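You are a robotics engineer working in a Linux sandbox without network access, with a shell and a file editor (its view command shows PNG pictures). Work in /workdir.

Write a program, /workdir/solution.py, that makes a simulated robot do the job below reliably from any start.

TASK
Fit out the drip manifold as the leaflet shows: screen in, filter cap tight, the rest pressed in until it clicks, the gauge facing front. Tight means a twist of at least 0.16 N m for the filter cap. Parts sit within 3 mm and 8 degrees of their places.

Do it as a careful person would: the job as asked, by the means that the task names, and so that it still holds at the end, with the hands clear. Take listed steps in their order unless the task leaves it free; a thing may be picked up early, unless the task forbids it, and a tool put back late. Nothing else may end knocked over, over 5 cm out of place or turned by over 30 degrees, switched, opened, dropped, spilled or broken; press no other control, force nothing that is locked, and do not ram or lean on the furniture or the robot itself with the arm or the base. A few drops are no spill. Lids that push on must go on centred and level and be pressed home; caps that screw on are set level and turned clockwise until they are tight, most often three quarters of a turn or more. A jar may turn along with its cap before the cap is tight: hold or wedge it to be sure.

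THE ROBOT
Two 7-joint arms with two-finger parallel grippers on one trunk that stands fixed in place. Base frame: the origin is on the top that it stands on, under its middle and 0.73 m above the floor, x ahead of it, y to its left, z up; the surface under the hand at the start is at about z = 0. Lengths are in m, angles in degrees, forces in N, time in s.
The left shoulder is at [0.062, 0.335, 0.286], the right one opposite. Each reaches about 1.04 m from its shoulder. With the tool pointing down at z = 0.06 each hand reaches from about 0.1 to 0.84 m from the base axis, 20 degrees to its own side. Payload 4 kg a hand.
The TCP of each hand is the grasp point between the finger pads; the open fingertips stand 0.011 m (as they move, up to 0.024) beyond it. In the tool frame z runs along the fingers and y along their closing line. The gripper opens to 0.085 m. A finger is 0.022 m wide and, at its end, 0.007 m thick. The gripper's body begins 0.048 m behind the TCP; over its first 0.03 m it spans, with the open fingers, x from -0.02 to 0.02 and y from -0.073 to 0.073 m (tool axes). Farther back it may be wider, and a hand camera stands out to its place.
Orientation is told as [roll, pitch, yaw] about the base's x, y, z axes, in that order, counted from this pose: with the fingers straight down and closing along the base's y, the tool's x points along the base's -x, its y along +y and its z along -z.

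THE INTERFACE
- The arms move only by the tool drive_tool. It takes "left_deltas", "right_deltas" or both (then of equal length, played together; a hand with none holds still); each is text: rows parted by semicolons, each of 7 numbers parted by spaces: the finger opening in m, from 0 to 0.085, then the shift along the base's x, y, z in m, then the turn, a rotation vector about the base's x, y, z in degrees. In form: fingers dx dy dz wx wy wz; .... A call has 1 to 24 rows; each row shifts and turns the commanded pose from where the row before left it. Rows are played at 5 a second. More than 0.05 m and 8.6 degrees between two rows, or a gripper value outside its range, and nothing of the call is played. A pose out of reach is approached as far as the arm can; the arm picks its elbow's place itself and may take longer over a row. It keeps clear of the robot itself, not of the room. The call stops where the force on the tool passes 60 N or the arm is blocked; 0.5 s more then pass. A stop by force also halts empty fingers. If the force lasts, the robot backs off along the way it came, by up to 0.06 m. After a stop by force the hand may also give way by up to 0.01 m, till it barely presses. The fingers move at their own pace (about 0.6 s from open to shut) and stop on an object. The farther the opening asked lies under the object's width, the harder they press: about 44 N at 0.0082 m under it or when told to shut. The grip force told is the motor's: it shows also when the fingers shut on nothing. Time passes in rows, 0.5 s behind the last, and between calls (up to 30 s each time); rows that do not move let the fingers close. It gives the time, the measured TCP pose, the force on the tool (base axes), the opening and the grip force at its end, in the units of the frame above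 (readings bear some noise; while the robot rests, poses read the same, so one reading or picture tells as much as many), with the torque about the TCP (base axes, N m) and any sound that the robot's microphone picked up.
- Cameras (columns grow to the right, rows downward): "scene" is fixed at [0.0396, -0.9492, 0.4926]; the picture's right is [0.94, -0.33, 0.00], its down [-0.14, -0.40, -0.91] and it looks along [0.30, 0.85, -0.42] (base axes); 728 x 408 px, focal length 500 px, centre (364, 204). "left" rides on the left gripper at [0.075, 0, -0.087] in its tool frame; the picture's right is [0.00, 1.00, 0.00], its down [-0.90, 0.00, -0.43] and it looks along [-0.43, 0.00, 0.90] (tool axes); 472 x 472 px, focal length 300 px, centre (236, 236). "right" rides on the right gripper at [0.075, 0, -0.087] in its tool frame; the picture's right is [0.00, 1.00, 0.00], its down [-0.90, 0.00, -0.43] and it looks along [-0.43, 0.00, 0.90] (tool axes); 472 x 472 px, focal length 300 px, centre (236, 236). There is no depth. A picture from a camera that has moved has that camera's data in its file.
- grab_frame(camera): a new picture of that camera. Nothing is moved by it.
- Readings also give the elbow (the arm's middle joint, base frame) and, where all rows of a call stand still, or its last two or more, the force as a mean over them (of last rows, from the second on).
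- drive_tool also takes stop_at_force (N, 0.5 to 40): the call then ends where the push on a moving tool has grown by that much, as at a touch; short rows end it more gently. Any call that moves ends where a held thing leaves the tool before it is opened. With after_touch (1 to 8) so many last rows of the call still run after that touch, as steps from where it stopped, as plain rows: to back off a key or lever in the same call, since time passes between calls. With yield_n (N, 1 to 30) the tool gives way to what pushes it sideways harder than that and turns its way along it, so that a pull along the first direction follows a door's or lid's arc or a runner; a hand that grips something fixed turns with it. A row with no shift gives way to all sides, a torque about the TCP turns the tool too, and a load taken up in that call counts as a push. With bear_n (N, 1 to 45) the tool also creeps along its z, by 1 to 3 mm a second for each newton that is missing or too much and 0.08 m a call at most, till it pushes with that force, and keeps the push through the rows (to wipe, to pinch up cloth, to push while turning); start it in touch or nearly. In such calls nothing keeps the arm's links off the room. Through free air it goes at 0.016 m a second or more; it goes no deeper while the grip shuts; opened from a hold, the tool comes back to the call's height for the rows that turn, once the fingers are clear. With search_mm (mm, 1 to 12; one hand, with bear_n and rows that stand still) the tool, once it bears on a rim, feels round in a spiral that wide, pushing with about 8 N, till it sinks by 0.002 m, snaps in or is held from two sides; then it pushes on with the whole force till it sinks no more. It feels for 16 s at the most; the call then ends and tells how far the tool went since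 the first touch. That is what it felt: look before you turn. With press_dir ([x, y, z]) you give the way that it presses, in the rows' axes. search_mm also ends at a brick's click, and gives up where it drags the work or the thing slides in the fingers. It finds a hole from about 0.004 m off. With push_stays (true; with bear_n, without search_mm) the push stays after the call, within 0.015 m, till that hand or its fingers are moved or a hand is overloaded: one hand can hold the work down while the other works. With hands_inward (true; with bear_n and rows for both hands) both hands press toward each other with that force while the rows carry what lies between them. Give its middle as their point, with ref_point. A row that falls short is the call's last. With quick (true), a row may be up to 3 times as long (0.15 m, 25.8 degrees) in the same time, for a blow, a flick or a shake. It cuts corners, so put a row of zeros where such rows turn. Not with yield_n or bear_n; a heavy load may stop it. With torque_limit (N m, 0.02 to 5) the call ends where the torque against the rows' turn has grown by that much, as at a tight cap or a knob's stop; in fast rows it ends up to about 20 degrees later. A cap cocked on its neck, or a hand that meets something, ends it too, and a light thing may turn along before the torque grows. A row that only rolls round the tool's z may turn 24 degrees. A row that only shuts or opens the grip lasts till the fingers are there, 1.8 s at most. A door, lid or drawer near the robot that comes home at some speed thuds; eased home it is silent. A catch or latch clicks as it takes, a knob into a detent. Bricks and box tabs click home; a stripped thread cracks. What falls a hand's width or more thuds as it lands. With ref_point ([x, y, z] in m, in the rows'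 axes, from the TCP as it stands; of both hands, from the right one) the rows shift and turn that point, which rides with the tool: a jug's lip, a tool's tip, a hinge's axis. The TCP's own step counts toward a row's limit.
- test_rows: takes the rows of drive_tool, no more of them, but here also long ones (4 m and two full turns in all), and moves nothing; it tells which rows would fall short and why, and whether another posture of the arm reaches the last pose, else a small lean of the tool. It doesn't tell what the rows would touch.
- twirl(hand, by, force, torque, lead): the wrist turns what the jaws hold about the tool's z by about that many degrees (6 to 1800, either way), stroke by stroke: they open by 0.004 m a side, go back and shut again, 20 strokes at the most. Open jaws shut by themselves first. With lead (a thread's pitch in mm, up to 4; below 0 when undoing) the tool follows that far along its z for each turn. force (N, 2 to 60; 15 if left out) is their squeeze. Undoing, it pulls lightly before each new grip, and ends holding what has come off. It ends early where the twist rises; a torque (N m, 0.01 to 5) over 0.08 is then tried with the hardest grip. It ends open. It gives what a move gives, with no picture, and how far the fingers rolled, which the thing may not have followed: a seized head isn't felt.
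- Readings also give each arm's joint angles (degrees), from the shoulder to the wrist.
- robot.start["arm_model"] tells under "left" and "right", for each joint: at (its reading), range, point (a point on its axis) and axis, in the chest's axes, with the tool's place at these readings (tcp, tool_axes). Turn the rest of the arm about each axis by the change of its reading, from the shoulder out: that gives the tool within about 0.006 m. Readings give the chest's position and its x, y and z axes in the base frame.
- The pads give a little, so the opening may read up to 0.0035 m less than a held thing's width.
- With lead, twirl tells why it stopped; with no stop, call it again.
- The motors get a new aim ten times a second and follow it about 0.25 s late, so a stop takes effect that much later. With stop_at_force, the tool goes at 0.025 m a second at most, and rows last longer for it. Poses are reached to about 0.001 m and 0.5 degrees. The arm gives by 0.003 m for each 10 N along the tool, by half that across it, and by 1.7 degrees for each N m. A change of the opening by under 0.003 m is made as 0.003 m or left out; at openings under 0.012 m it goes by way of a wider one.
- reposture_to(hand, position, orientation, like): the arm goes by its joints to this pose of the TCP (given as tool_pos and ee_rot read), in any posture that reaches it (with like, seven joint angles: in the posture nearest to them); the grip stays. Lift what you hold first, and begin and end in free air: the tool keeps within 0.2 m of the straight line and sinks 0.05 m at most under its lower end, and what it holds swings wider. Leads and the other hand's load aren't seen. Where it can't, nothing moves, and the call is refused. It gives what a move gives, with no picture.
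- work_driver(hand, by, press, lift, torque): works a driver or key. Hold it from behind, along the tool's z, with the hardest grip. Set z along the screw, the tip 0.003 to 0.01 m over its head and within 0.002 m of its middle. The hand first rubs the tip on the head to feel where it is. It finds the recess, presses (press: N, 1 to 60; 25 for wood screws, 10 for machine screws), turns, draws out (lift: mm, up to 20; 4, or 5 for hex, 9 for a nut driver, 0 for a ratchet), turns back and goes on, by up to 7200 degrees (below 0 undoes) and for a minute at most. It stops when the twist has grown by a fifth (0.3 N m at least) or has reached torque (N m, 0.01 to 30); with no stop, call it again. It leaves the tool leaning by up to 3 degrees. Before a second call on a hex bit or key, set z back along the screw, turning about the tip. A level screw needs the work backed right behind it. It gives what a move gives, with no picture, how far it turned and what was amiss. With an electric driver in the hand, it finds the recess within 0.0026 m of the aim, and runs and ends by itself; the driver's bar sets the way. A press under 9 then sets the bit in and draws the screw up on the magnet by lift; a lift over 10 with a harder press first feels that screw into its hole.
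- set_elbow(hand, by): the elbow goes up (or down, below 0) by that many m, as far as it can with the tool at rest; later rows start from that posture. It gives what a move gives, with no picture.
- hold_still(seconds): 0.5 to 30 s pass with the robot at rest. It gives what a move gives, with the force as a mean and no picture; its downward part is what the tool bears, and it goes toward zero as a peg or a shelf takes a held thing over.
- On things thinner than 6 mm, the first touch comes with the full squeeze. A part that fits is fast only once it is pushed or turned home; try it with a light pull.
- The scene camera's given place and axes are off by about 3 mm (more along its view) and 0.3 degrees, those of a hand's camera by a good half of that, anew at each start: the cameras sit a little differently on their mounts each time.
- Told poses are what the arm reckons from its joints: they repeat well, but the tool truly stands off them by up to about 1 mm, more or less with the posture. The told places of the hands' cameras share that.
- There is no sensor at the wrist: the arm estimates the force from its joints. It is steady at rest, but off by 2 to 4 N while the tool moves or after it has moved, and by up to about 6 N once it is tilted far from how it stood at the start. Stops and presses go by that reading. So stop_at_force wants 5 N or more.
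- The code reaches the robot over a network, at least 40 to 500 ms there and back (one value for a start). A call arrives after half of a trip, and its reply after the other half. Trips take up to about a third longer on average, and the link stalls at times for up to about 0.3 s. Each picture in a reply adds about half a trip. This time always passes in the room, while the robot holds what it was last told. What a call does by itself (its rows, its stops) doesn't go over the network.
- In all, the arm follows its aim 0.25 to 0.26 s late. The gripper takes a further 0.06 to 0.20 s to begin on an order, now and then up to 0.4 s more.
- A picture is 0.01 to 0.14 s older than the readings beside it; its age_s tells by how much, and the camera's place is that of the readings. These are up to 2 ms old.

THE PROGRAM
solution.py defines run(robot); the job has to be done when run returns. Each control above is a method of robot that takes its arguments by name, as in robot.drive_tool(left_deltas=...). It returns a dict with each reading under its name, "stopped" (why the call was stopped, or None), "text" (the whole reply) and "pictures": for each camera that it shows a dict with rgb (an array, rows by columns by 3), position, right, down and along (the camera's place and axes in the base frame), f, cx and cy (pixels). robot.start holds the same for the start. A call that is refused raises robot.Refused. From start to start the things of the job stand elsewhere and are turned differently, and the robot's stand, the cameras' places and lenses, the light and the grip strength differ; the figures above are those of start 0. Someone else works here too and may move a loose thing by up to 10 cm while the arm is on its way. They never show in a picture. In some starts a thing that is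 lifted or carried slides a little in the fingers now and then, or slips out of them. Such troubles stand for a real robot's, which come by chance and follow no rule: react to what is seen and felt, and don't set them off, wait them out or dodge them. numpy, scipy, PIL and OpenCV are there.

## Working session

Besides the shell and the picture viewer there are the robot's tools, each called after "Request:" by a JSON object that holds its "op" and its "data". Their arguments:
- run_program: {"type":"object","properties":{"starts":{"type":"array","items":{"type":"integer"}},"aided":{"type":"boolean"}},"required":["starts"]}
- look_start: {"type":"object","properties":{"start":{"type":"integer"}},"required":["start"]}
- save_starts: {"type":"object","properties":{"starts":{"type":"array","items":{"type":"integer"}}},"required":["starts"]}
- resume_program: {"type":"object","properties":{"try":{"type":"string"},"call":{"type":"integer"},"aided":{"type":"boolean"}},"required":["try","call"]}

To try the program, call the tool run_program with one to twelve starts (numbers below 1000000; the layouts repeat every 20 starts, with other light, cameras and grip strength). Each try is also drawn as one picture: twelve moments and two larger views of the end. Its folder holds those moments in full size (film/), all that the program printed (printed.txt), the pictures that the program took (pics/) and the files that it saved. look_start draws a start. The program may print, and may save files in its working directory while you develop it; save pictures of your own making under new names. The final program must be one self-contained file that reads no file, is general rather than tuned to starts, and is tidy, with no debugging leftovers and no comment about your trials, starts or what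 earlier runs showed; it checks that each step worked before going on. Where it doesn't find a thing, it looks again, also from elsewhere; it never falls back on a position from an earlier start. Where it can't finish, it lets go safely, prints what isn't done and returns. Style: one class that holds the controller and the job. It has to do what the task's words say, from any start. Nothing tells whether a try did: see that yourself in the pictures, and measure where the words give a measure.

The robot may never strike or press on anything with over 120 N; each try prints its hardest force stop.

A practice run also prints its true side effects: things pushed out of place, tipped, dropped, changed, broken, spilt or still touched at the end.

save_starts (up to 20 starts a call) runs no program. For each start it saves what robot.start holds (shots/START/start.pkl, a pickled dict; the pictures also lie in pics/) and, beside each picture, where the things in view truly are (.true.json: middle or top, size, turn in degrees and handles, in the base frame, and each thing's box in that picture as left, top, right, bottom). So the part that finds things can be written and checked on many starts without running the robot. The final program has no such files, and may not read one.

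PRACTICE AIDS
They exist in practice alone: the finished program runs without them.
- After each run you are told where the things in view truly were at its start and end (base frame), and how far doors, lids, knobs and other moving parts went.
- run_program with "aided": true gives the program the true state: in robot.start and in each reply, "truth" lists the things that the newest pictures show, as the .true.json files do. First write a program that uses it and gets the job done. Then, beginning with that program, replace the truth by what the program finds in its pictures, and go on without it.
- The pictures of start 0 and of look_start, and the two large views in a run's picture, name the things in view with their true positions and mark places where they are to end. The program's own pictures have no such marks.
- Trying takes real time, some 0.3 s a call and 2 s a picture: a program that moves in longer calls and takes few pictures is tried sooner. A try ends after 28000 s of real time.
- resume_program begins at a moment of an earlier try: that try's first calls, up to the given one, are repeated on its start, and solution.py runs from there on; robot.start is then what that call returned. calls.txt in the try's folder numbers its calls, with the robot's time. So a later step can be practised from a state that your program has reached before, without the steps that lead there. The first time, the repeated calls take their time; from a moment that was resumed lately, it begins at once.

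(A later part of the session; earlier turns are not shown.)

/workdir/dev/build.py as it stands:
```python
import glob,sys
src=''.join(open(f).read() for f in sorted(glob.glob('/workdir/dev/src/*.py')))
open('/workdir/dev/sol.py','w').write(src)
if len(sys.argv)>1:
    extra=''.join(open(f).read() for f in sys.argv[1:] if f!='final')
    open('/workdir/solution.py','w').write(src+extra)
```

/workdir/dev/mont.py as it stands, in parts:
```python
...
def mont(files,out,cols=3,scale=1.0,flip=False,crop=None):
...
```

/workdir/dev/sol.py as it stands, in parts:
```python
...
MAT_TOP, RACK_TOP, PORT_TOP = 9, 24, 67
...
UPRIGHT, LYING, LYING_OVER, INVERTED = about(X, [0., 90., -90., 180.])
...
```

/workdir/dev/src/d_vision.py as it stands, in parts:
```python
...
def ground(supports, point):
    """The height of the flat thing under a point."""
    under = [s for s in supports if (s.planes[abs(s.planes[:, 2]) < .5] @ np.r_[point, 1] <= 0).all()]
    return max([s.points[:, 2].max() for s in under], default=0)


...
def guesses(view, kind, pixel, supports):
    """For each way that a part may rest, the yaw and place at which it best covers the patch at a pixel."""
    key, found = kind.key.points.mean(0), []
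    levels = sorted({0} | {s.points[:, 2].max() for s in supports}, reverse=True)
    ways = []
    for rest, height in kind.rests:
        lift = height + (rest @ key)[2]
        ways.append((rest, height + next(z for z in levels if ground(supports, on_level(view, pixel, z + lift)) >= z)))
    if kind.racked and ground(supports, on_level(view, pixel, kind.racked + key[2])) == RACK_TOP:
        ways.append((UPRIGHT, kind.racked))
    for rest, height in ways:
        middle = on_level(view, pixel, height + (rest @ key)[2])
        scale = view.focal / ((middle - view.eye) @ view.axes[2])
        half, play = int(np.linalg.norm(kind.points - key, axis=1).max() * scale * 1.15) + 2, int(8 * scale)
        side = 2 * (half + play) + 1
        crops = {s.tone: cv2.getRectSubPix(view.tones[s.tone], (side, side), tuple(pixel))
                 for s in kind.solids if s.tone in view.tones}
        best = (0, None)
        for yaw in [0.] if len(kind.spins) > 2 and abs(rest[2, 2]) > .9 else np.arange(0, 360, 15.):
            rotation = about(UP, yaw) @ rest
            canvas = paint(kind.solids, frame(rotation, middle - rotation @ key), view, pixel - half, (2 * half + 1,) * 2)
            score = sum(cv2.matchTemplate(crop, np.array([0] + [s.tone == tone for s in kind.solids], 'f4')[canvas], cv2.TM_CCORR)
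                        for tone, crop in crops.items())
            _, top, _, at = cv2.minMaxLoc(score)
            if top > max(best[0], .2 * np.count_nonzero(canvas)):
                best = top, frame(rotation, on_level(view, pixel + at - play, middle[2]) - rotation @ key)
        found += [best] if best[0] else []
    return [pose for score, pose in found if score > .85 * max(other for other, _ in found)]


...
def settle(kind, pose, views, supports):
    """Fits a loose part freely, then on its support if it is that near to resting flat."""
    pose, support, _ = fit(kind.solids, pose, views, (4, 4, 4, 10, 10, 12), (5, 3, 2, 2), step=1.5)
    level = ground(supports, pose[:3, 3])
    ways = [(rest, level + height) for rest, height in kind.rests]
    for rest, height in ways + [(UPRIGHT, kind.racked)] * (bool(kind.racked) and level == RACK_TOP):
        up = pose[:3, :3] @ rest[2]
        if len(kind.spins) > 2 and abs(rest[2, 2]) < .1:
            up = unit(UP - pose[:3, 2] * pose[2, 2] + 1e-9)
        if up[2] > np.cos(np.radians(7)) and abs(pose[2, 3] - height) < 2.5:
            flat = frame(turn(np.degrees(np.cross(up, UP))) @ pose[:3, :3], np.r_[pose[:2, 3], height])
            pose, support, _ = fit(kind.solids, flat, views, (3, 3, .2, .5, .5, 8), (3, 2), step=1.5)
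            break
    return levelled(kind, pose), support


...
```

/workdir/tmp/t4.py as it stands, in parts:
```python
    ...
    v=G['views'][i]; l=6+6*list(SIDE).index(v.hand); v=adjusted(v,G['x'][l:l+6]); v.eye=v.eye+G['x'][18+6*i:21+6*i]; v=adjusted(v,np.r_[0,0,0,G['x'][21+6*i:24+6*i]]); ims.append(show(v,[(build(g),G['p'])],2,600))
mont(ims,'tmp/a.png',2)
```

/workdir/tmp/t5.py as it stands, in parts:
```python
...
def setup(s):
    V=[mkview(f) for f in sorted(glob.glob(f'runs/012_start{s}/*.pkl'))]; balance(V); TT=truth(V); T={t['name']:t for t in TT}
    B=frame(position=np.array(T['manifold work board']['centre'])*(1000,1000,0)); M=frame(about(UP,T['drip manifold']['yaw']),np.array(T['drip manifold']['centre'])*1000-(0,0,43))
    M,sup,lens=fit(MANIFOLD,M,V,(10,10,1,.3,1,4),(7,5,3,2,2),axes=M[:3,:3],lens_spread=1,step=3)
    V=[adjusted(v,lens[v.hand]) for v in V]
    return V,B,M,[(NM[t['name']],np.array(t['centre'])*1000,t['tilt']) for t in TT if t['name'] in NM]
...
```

```bash
cd /workdir; python3 - <<'E'
p='dev/src/d_vision.py'; s=open(p).read()
s=s.replace("""    for rest, height in ways + [(UPRIGHT, kind.racked)] * (bool(kind.racked) and level == RACK_TOP):
""","""    if kind.racked and level == RACK_TOP:
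        ways.append((UPRIGHT, kind.racked))
    for rest, height in ways:
""").replace("return max([s.points[:, 2].max() for s in under], default=0)","return round(max([s.points[:, 2].max() for s in under], default=0))").replace("{s.points[:, 2].max() for s in supports}","{round(s.points[:, 2].max()) for s in supports}")
open(p,'w').write(s)
E
python3 dev/build.py; python3 tmp/t5.py
```

```text
100 | c_left1 | 4 | cap[287. 280.  29.] d5 t0.97 e1.00 | gauge[404. 237.  14.] d4 t0.85 e0.68 | stopper[341.  84.  31.] d330 t0.62 e0.52
100 | c_left3 | 4 | cap[286. 279.  30.] d5 t0.96 e0.99 | handle[181. 252.   4.] d8 t0.80 e0.96
100 | c_right2 | 6 | stopper[ 361. -161.   24.] d172 t0.85 e0.54 | stopper[ 323. -397.   22.] d155 t0.75 e0.72
100 | s_left0 | 4 | handle[182. 249.   4.] d7 t0.80 e0.89
100 | s_right0 | 3 | MISS yellow[ 314. -328.   19.] | MISS yellow[ 404. -309.   19.] | MISS blue[ 239. -474.   19.]
100 | s_right2 | 4 | cap[285. 277.  29.] d5 t0.93 e0.98 | cap[396. 231.  50.] d124 t0.35 e0.55 | MISS gauge[405. 236.  18.]
100 found 12 of 12 10.9s
101 | c_left1 | 3 | screen[409. 297.  36.] d4 t0.57 e0.73
101 | c_left2 | 2 | handle[215. 190.  13.] d4 t0.82 e0.93 | stopper[267. 318.  17.] d690 t0.91 e0.59
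101 | c_right2 | 4 | stopper[ 400. -425.   22.] d112 t0.83 e0.64 | stopper[ 374. -432.   17.] d117 t0.38 e0.47
101 | c_right3 | 6 | stopper[ 204. -462.   17.] d115 t0.52 e0.77 | MISS blue[ 195. -463.   10.]
101 | m_left1 | 3 | stopper[403. 195.  36.] d554 t0.83 e0.65
101 | m_right0 | 5 | stopper[ 273. -376.   32.] d8 t0.89 e1.00 | stopper[ 484. -363.   17.] d11 t1.00 e0.47
101 | s_left0 | 2 | cap[272. 296.  28.] d4 t0.95 e0.99
101 | s_left1 | 4 | cap[273. 294.  28.] d4 t0.94 e1.00 | handle[213. 191.  12.] d5 t0.71 e0.93 | gauge[396. 189.  41.] d4 t0.58 e0.78
101 | s_right0 | 7 | stopper[ 332. -367.   22.] d58 t0.88 e0.60 | MISS blue[ 319. -365.   19.] | MISS yellow[ 275. -419.   30.]
101 | s_right1 | 6 | stopper[ 327. -365.   17.] d53 t0.39 e0.49
101 | s_right2 | 4 | cap[274. 283.  35.] d16 t0.94 e0.87 | gauge[395. 191.  40.] d5 t0.70 e0.71
101 found 12 of 12 19.0s
103 | c_left1 | 4 | stopper[410. 267.  17.] d503 t0.69 e0.50 | stopper[506.  54.  27.] d350 t0.94 e0.61
103 | c_left2 | 3 | cap[286. 279.  29.] d4 t0.98 e0.99 | handle[197. 333.   7.] d14 t0.80 e0.83 | MISS handle[206. 328.  17.]
103 | c_right1 | 4 | blue[ 247. -175.   16.] d4 t0.41 e0.81
103 | c_right2 | 6 | MISS stopper[ 382. -326.   17.] | MISS blue[ 249. -174.   19.]
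103 | c_right3 | 3 | green[ 485. -313.   15.] d4 t0.75 e0.97 | stopper[ 286. -359.   19.] d102 t0.38 e0.60
103 | m_left0 | 1 | gauge[395. 193.  41.] d5 t0.76 e0.76
103 | m_right0 | 3 | gauge[394. 193.  39.] d6 t0.67 e0.79 | stopper[ 288. -228.   17.] d7 t0.65 e0.94 | MISS blue[ 249. -174.   19.]
103 | m_right1 | 2 | MISS blue[ 249. -174.   19.]
103 | s_left0 | 3 | cap[285. 281.  29.] d4 t0.98 e0.95 | handle[201. 328.   7.] d11 t0.82 e0.94
103 | s_left1 | 3 | cap[285. 280.  29.] d4 t0.94 e1.00 | gauge[395. 190.  42.] d4 t0.62 e0.73
103 | s_right1 | 3 | MISS blue[ 397. -289.   19.] | MISS yellow[ 307. -406.   19.] | MISS yellow[ 345. -275.   19.] | MISS blue[ 249. -174.   19.]
103 | s_right2 | 3 | gauge[394. 191.  40.] d5 t0.67 e0.75 | stopper[ 288. -227.   17.] d7 t0.67 e0.91
103 found 12 of 12 11.6s
105 | c_left1 | 5 | cap[387. 246.  18.] d124 t0.79 e0.46 | stopper[337. 100.  27.] d463 t0.66 e0.45 | stopper[337.  72.  27.] d437 t0.96 e0.47 | MISS gauge[373. 238.  18.]
105 | c_left2 | 4 | cap[269. 280.  29.] d4 t0.97 e0.98 | handle[168. 295.   3.] d7 t0.80 e0.96
105 | c_right2 | 11 | stopper[ 293. -414.   17.] d11 t0.85 e0.48 | stopper[ 292. -253.   16.] d165 t0.73 e0.47 | stopper[ 291. -341.   17.] d77 t0.55 e0.48 | stopper[ 367. -267.   19.] d133 t0.58 e0.50 | stopper[ 296. -245.   32.] d174 t0.90 e0.45 | stopper[ 373. -153.   27.] d216 t1.00 e0.48
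105 | c_right3 | 7 | cap[ 300. -208.   33.] d490 t0.46 e0.49 | stopper[ 296. -253.   16.] d166 t0.91 e0.46 | stopper[ 294. -341.   17.] d77 t0.54 e0.54 | stopper[ 294. -444.   17.] d27 t0.52 e0.45 | MISS stopper[ 303. -418.   17.]
105 | m_left0 | 3 | green[ 195. -187.    7.] d4 t0.80 e0.96
105 | m_right0 | 5 | green[ 192. -188.    8.] d5 t0.57 e0.91
105 | s_left0 | 3 | handle[168. 291.   3.] d7 t0.76 e0.90 | MISS gauge[373. 238.  18.]
105 | s_left1 | 4 | screen[396. 280.  36.] d4 t0.52 e0.71
105 | s_right0 | 8 | green[ 193. -184.    9.] d4 t0.61 e0.93 | stopper[ 295. -426.   17.] d11 t0.57 e0.58
105 | s_right1 | 7 | stopper[ 304. -426.   17.] d8 t0.99 e0.85 | green[ 193. -186.    8.] d4 t0.57 e0.92 | stopper[ 295. -416.   17.] d9 t0.69 e0.49 | MISS yellow[ 166. -251.    9.]
105 | s_right2 | 4 | cap[268. 279.  29.] d5 t0.97 e1.00 | gauge[379. 221.  45.] d32 t0.82 e0.52 | stopper[394. 283.  17.] d630 t0.56 e0.46 | MISS gauge[373. 238.  18.]
105 found 12 of 12 16.0s
111 | c_left2 | 4 | gauge[344. 342.  41.] d4 t0.86 e0.96 | handle[198. 328.  13.] d5 t0.77 e0.87 | stopper[253. 419.  17.] d600 t0.97 e0.67 | stopper[352. 432.  18.] d621 t0.51 e0.62 | MISS screen[345. 430.  40.]
111 | c_left3 | 3 | MISS gauge[345. 340.  45.]
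111 | c_right2 | 6 | stopper[ 281. -136.   17.] d53 t0.39 e0.50 | MISS stopper[ 253. -181.   17.]
111 | c_right3 | 5 | gauge[314. -96.  28.] d438 t0.38 e0.57 | stopper[ 278. -258.   17.] d81 t0.74 e0.55
111 | m_left0 | 3 | stopper[ 248. -186.   17.] d7 t0.86 e0.58
111 | m_left1 | 1 | handle[199. 332.  12.] d8 t0.68 e0.86
111 | m_right0 | 4 | stopper[ 244. -179.   17.] d9 t0.95 e0.53 | stopper[ 278. -140.   18.] d49 t0.65 e0.49
111 | m_right1 | 2 | handle[198. 330.  12.] d7 t0.71 e0.79 | stopper[351. 353.  32.] d543 t0.92 e0.57
111 | s_left0 | 4 | cap[235. 429.  28.] d4 t0.94 e1.00 | handle[198. 324.  12.] d6 t0.72 e0.97
111 | s_left1 | 3 | gauge[344. 346.  39.] d8 t0.72 e0.94 | stopper[352. 442.  20.] d631 t0.33 e0.59 | MISS screen[345. 430.  40.]
111 | s_right0 | 6 | stopper[ 280. -254.   23.] d78 t0.66 e0.56 | MISS stopper[ 253. -181.   17.]
111 | s_right1 | 7 | stopper[ 247. -198.   17.] d18 t0.37 e0.56 | blue[ 247. -300.   21.] d11 t0.37 e0.46 | MISS blue[ 370. -284.   18.]
111 | s_right2 | 4 | stopper[ 282. -129.   26.] d60 t0.77 e0.46 | stopper[ 244. -192.   17.] d14 t0.69 e0.50 | stopper[ 304. -155.   17.] d58 t0.66 e0.47 | MISS stopper[ 253. -181.   17.]
111 found 12 of 12 16.7s
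112 | c_left1 | 2 | stopper[416. 420.  17.] d616 t0.57 e0.47
112 | c_right1 | 6 | blue[ 433. -212.   16.] d4 t0.61 e0.76 | stopper[ 296. -243.   21.] d58 t0.53 e0.45 | MISS stopper[ 308. -187.   17.]
112 | c_right2 | 11 | stopper[ 294. -182.   17.] d15 t0.71 e0.56 | stopper[ 294. -258.   17.] d72 t0.64 e0.60 | stopper[ 294. -201.   17.] d20 t0.64 e0.49 | stopper[ 292. -287.   17.] d102 t0.53 e0.45 | stopper[ 291. -228.   15.] d44 t0.47 e0.47 | stopper[ 298. -320.   17.] d134 t0.70 e0.47 | MISS stopper[ 308. -187.   17.]
112 | c_right3 | 8 | stopper[ 297. -243.   24.] d58 t0.82 e0.52 | stopper[ 304. -309.   24.] d122 t0.69 e0.48 | MISS stopper[ 308. -187.   17.]
112 | m_right0 | 4 | yellow[ 301. -237.   19.] d9 t0.39 e0.49 | MISS blue[ 431. -210.   18.] | MISS stopper[ 308. -187.   17.]
112 | m_right1 | 3 | MISS blue[ 431. -210.   18.] | MISS yellow[ 308. -242.   18.] | MISS stopper[ 308. -187.   17.]
112 | s_left0 | 4 | handle[208. 288.  11.] d6 t0.74 e0.91
112 | s_left1 | 3 | screen[406. 415.  37.] d4 t0.46 e0.91
112 | s_right0 | 6 | stopper[ 297. -243.   22.] d57 t0.67 e0.57 | MISS blue[ 178. -329.   10.] | MISS stopper[ 308. -187.   17.]
112 | s_right1 | 7 | stopper[ 293. -242.   17.] d57 t0.34 e0.57 | stopper[401.  62.  28.] d266 t0.35 e0.58 | MISS blue[ 431. -210.   18.] | MISS yellow[ 313. -304.   18.]
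112 | s_right2 | 3 | MISS blue[ 431. -210.   18.] | MISS yellow[ 308. -242.   18.] | MISS stopper[ 308. -187.   17.]
112 found 11 of 12 13.0s
113 | c_left1 | 5 | handle[219. 456.  14.] d5 t0.77 e0.88 | stopper[336. 222.  27.] d402 t0.98 e0.47
113 | c_left2 | 4 | handle[217. 454.  11.] d8 t0.77 e0.91
113 | c_right2 | 4 | stopper[298.  -9.  30.] d195 t1.00 e0.57
113 | c_right3 | 8 | yellow[ 275. -268.   34.] d4 t0.57 e0.82
113 | m_right0 | 5 | stopper[ 277. -219.   36.] d10 t0.83 e1.00
113 | s_left1 | 4 | gauge[381. 409.  12.] d28 t0.81 e0.61 | handle[219. 458.  13.] d6 t0.62 e0.92 | screen[405. 493.  25.] d66 t0.76 e0.66 | MISS screen[395. 430.  40.] | MISS gauge[373. 383.  18.]
113 | s_right0 | 5 | MISS yellow[ 275. -269.   30.]
113 found 12 of 12 12.5s
117 | c_left1 | 4 | stopper[398. 476.  19.] d574 t0.40 e0.62
117 | c_right2 | 7 | MISS blue[ 275. -266.   30.]
117 | c_right3 | 4 | stopper[367. -37.  35.] d147 t0.99 e0.52
117 | m_left1 | 1 | stopper[405. 400.  37.] d507 t0.67 e0.64
117 | m_right0 | 4 | stopper[195. -65.  13.] d5 t0.68 e0.84 | MISS yellow[209.  26.  18.]
117 | m_right1 | 2 | stopper[404. 397.  35.] d504 t0.78 e0.66
117 | s_left0 | 4 | gauge[395. 390.  41.] d4 t0.63 e0.79 | handle[203. 426.   7.] d10 t0.71 e0.88
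117 | s_left1 | 4 | cap[285. 468.  36.] d16 t0.95 e0.84
117 | s_right0 | 4 | yellow[ 320. -153.   19.] d5 t0.55 e0.80 | MISS blue[ 275. -266.   30.]
117 | s_right1 | 8 | stopper[ 328. -152.   17.] d80 t0.34 e0.52 | MISS blue[ 275. -266.   30.]
117 | s_right2 | 4 | stopper[ 404. -179.   22.] d5 t0.74 e0.94 | stopper[ 322. -156.   18.] d85 t0.42 e0.55 | MISS yellow[209.  26.  18.] | MISS yellow[ 317. -157.   18.]
117 found 11 of 12 11.1s
```

```bash
cd /workdir; cat > tmp/t6.py <<'E'
from t5 import *
ims=[]
for s,n,c in ((112,'c_right2',None),(112,'s_right2',None),(103,'s_right1',None),(111,'s_left1',None),(105,'c_right3',None),(113,'s_left1',None)):
    V,B,M,TT=setup(s); v=[v for v in V if v.name==n][0]
    o=np.full(v.image.shape,160,'u1')
    for t,col in (('black',(0,0,0)),('red',(0,0,255)),('blue',(255,0,0)),('green',(0,200,0)),('yellow',(0,220,255)),('white',(255,255,255))):
        a=((v.tones[t]+1)/2)[...,None]; o=(o*(1-a)+a*np.array(col)).astype('u1')
    ims+=[v.image[:,:,::-1].clip(0,255).astype('u1'),o]
mont(ims,'tmp/a.png',4)
E
cd tmp && sed -i 's#runs/012#/workdir/runs/012#' t5.py && sed -i "s#'tmp/a.png'#'/workdir/tmp/a.png'#" t6.py && python3 t6.py
```

```text
(no output)
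```

View /workdir/tmp/a.png

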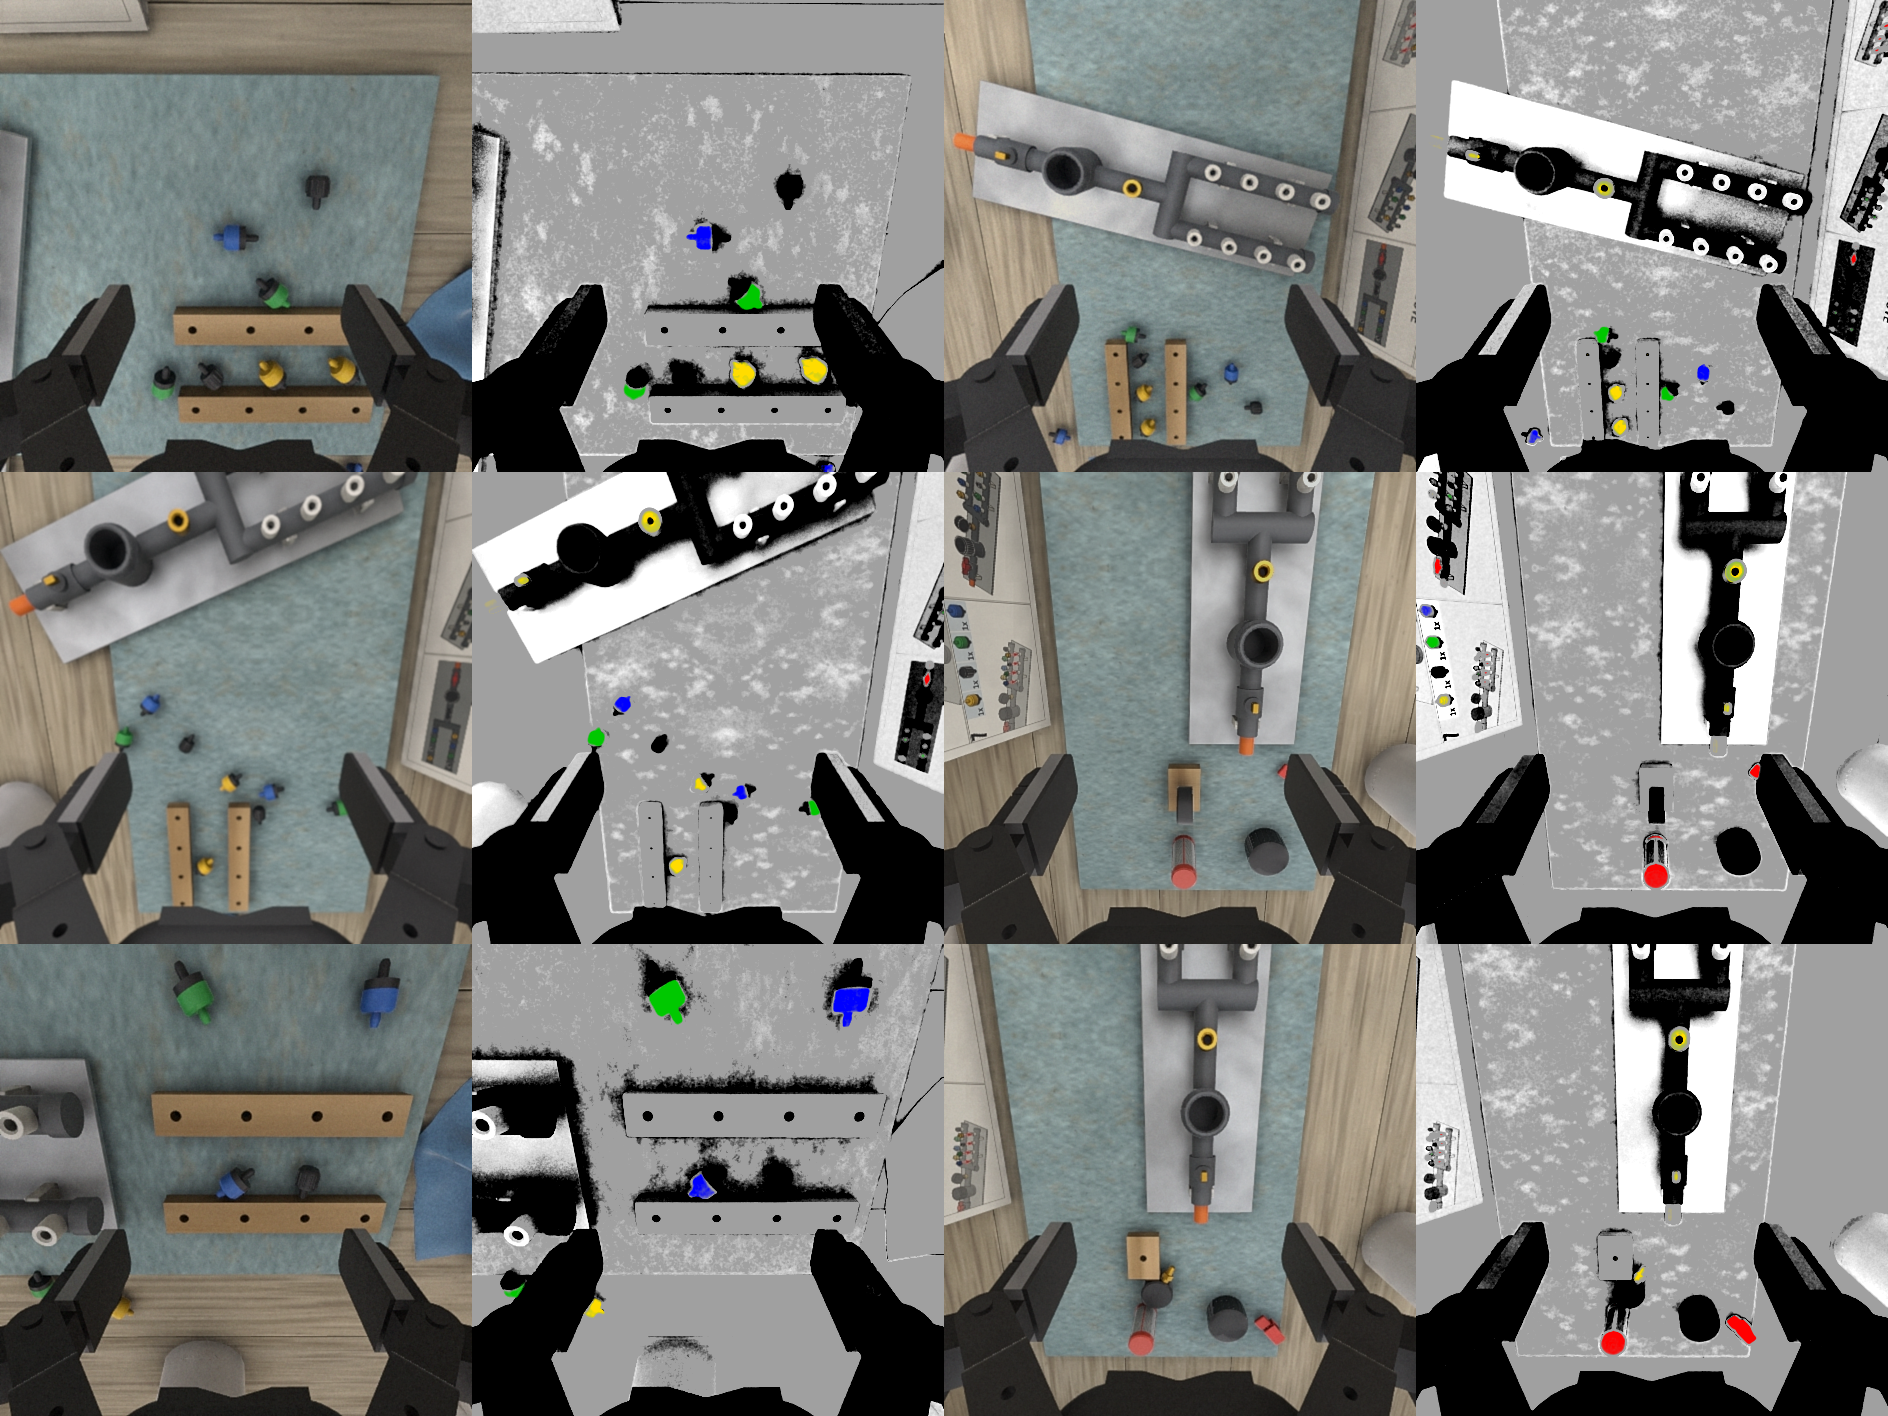

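```bash
cd /workdir; ls -la . dev dev/src tmp runs | head -150
```

```text
.:
total 48
drwxr-xr-x  8 agent agent 4096 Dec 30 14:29 .
drwxr-xr-x 22 root  root  4096 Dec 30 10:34 ..
drwxr-xr-x  3 agent agent 4096 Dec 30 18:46 dev
drwxr-xr-x  2 agent agent 4096 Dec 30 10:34 pics
drwxr-xr-x 23 agent agent 4096 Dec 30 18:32 runs
drwxr-xr-x 22 agent agent 4096 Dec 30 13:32 shots
-rw-r--r--  1 agent agent 7645 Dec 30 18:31 solution.py
drwxr-xr-x  3 agent agent 4096 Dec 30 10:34 start0
drwxr-xr-x  2 agent agent 4096 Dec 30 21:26 tmp

dev:
total 108
drwxr-xr-x 3 agent agent  4096 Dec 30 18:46 .
drwxr-xr-x 8 agent agent  4096 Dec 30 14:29 ..
-rw-r--r-- 1 agent agent  2238 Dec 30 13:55 ba0.py
-rw-r--r-- 1 agent agent  1866 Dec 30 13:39 base0.py
-rw-r--r-- 1 agent agent  5380 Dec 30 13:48 base1.py
-rw-r--r-- 1 agent agent   283 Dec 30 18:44 build.py
-rw-r--r-- 1 agent agent  5266 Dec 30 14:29 core0.py
-rw-r--r-- 1 agent agent  2016 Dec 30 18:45 dv.py
-rw-r--r-- 1 agent agent  5094 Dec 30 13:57 fit0.py
-rw-r--r-- 1 agent agent  2019 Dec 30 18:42 g_board.py
-rw-r--r-- 1 agent agent  1978 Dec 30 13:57 g_man.py
-rw-r--r-- 1 agent agent  1966 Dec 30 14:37 g_parts.py
-rw-r--r-- 1 agent agent  2772 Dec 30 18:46 gba.py
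-rw-r--r-- 1 agent agent  1836 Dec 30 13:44 kin.py
-rw-r--r-- 1 agent agent  1105 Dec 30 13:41 mont.py
-rw-r--r-- 1 agent agent  1372 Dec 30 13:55 ortho.py
-rw-r--r-- 1 agent agent 26161 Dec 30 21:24 sol.py
drwxr-xr-x 2 agent agent  4096 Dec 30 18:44 src

dev/src:
total 44
drwxr-xr-x 2 agent agent  4096 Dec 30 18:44 .
drwxr-xr-x 3 agent agent  4096 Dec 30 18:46 ..
-rw-r--r-- 1 agent agent  3101 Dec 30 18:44 a_geometry.py
-rw-r--r-- 1 agent agent  4927 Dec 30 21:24 b_models.py
-rw-r--r-- 1 agent agent  1487 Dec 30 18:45 c_arm.py
-rw-r--r-- 1 agent agent 16646 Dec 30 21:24 d_vision.py

runs:
total 92
drwxr-xr-x 23 agent agent 4096 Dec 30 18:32 .
drwxr-xr-x  8 agent agent 4096 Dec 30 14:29 ..
drwxr-xr-x  3 agent agent 4096 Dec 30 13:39 002_start16
drwxr-xr-x  4 agent agent 4096 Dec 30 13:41 003_start16
drwxr-xr-x  3 agent agent 4096 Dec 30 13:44 004_start12
drwxr-xr-x  4 agent agent 4096 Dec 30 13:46 005_start12
drwxr-xr-x  4 agent agent 4096 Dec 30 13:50 006_start16
drwxr-xr-x  4 agent agent 4096 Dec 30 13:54 007_start16
drwxr-xr-x  4 agent agent 4096 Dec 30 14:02 008_start16
drwxr-xr-x  4 agent agent 4096 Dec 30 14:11 009_start16
drwxr-xr-x  4 agent agent 4096 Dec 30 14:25 010_start0
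drwxr-xr-x  4 agent agent 4096 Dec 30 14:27 010_start16
drwxr-xr-x  4 agent agent 4096 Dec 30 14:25 010_start6
drwxr-xr-x  4 agent agent 4096 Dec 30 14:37 011_start16
drwxr-xr-x  4 agent agent 4096 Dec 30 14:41 012_start100
drwxr-xr-x  4 agent agent 4096 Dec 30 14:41 012_start101
drwxr-xr-x  4 agent agent 4096 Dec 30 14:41 012_start103
drwxr-xr-x  4 agent agent 4096 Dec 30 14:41 012_start105
drwxr-xr-x  4 agent agent 4096 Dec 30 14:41 012_start111
drwxr-xr-x  4 agent agent 4096 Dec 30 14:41 012_start112
drwxr-xr-x  4 agent agent 4096 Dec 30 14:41 012_start113
drwxr-xr-x  4 agent agent 4096 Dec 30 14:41 012_start117
drwxr-xr-x  4 agent agent 4096 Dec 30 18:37 013_start16

tmp:
total 12684
drwxr-xr-x 2 agent agent    4096 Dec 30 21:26 .
drwxr-xr-x 8 agent agent    4096 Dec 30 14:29 ..
-rw-r--r-- 1 agent agent 3315479 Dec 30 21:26 a.png
-rw-r--r-- 1 agent agent    4037 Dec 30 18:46 cal.pkl
-rw-r--r-- 1 agent agent     256 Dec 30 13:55 cal007.npy
-rw-r--r-- 1 agent agent     256 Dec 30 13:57 cal007b.npy
-rw-r--r-- 1 agent agent    1136 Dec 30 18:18 chk012.py
-rw-r--r-- 1 agent agent    5969 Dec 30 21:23 gx.pkl
-rw-r--r-- 1 agent agent     825 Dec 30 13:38 lst.py
-rw-r--r-- 1 agent agent 2865480 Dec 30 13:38 sc0.png
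-rw-r--r-- 1 agent agent 2879649 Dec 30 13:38 sc12.png
-rw-r--r-- 1 agent agent  933747 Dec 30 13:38 sc18.png
-rw-r--r-- 1 agent agent 2922008 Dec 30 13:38 sc6.png
-rw-r--r-- 1 agent agent     530 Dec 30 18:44 t1.py
-rw-r--r-- 1 agent agent    1549 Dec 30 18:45 t2.py
-rw-r--r-- 1 agent agent    1284 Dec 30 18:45 t3.py
-rw-r--r-- 1 agent agent    2307 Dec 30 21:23 t4.py
-rw-r--r-- 1 agent agent    1839 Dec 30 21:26 t5.py
-rw-r--r-- 1 agent agent     576 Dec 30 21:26 t6.py
```

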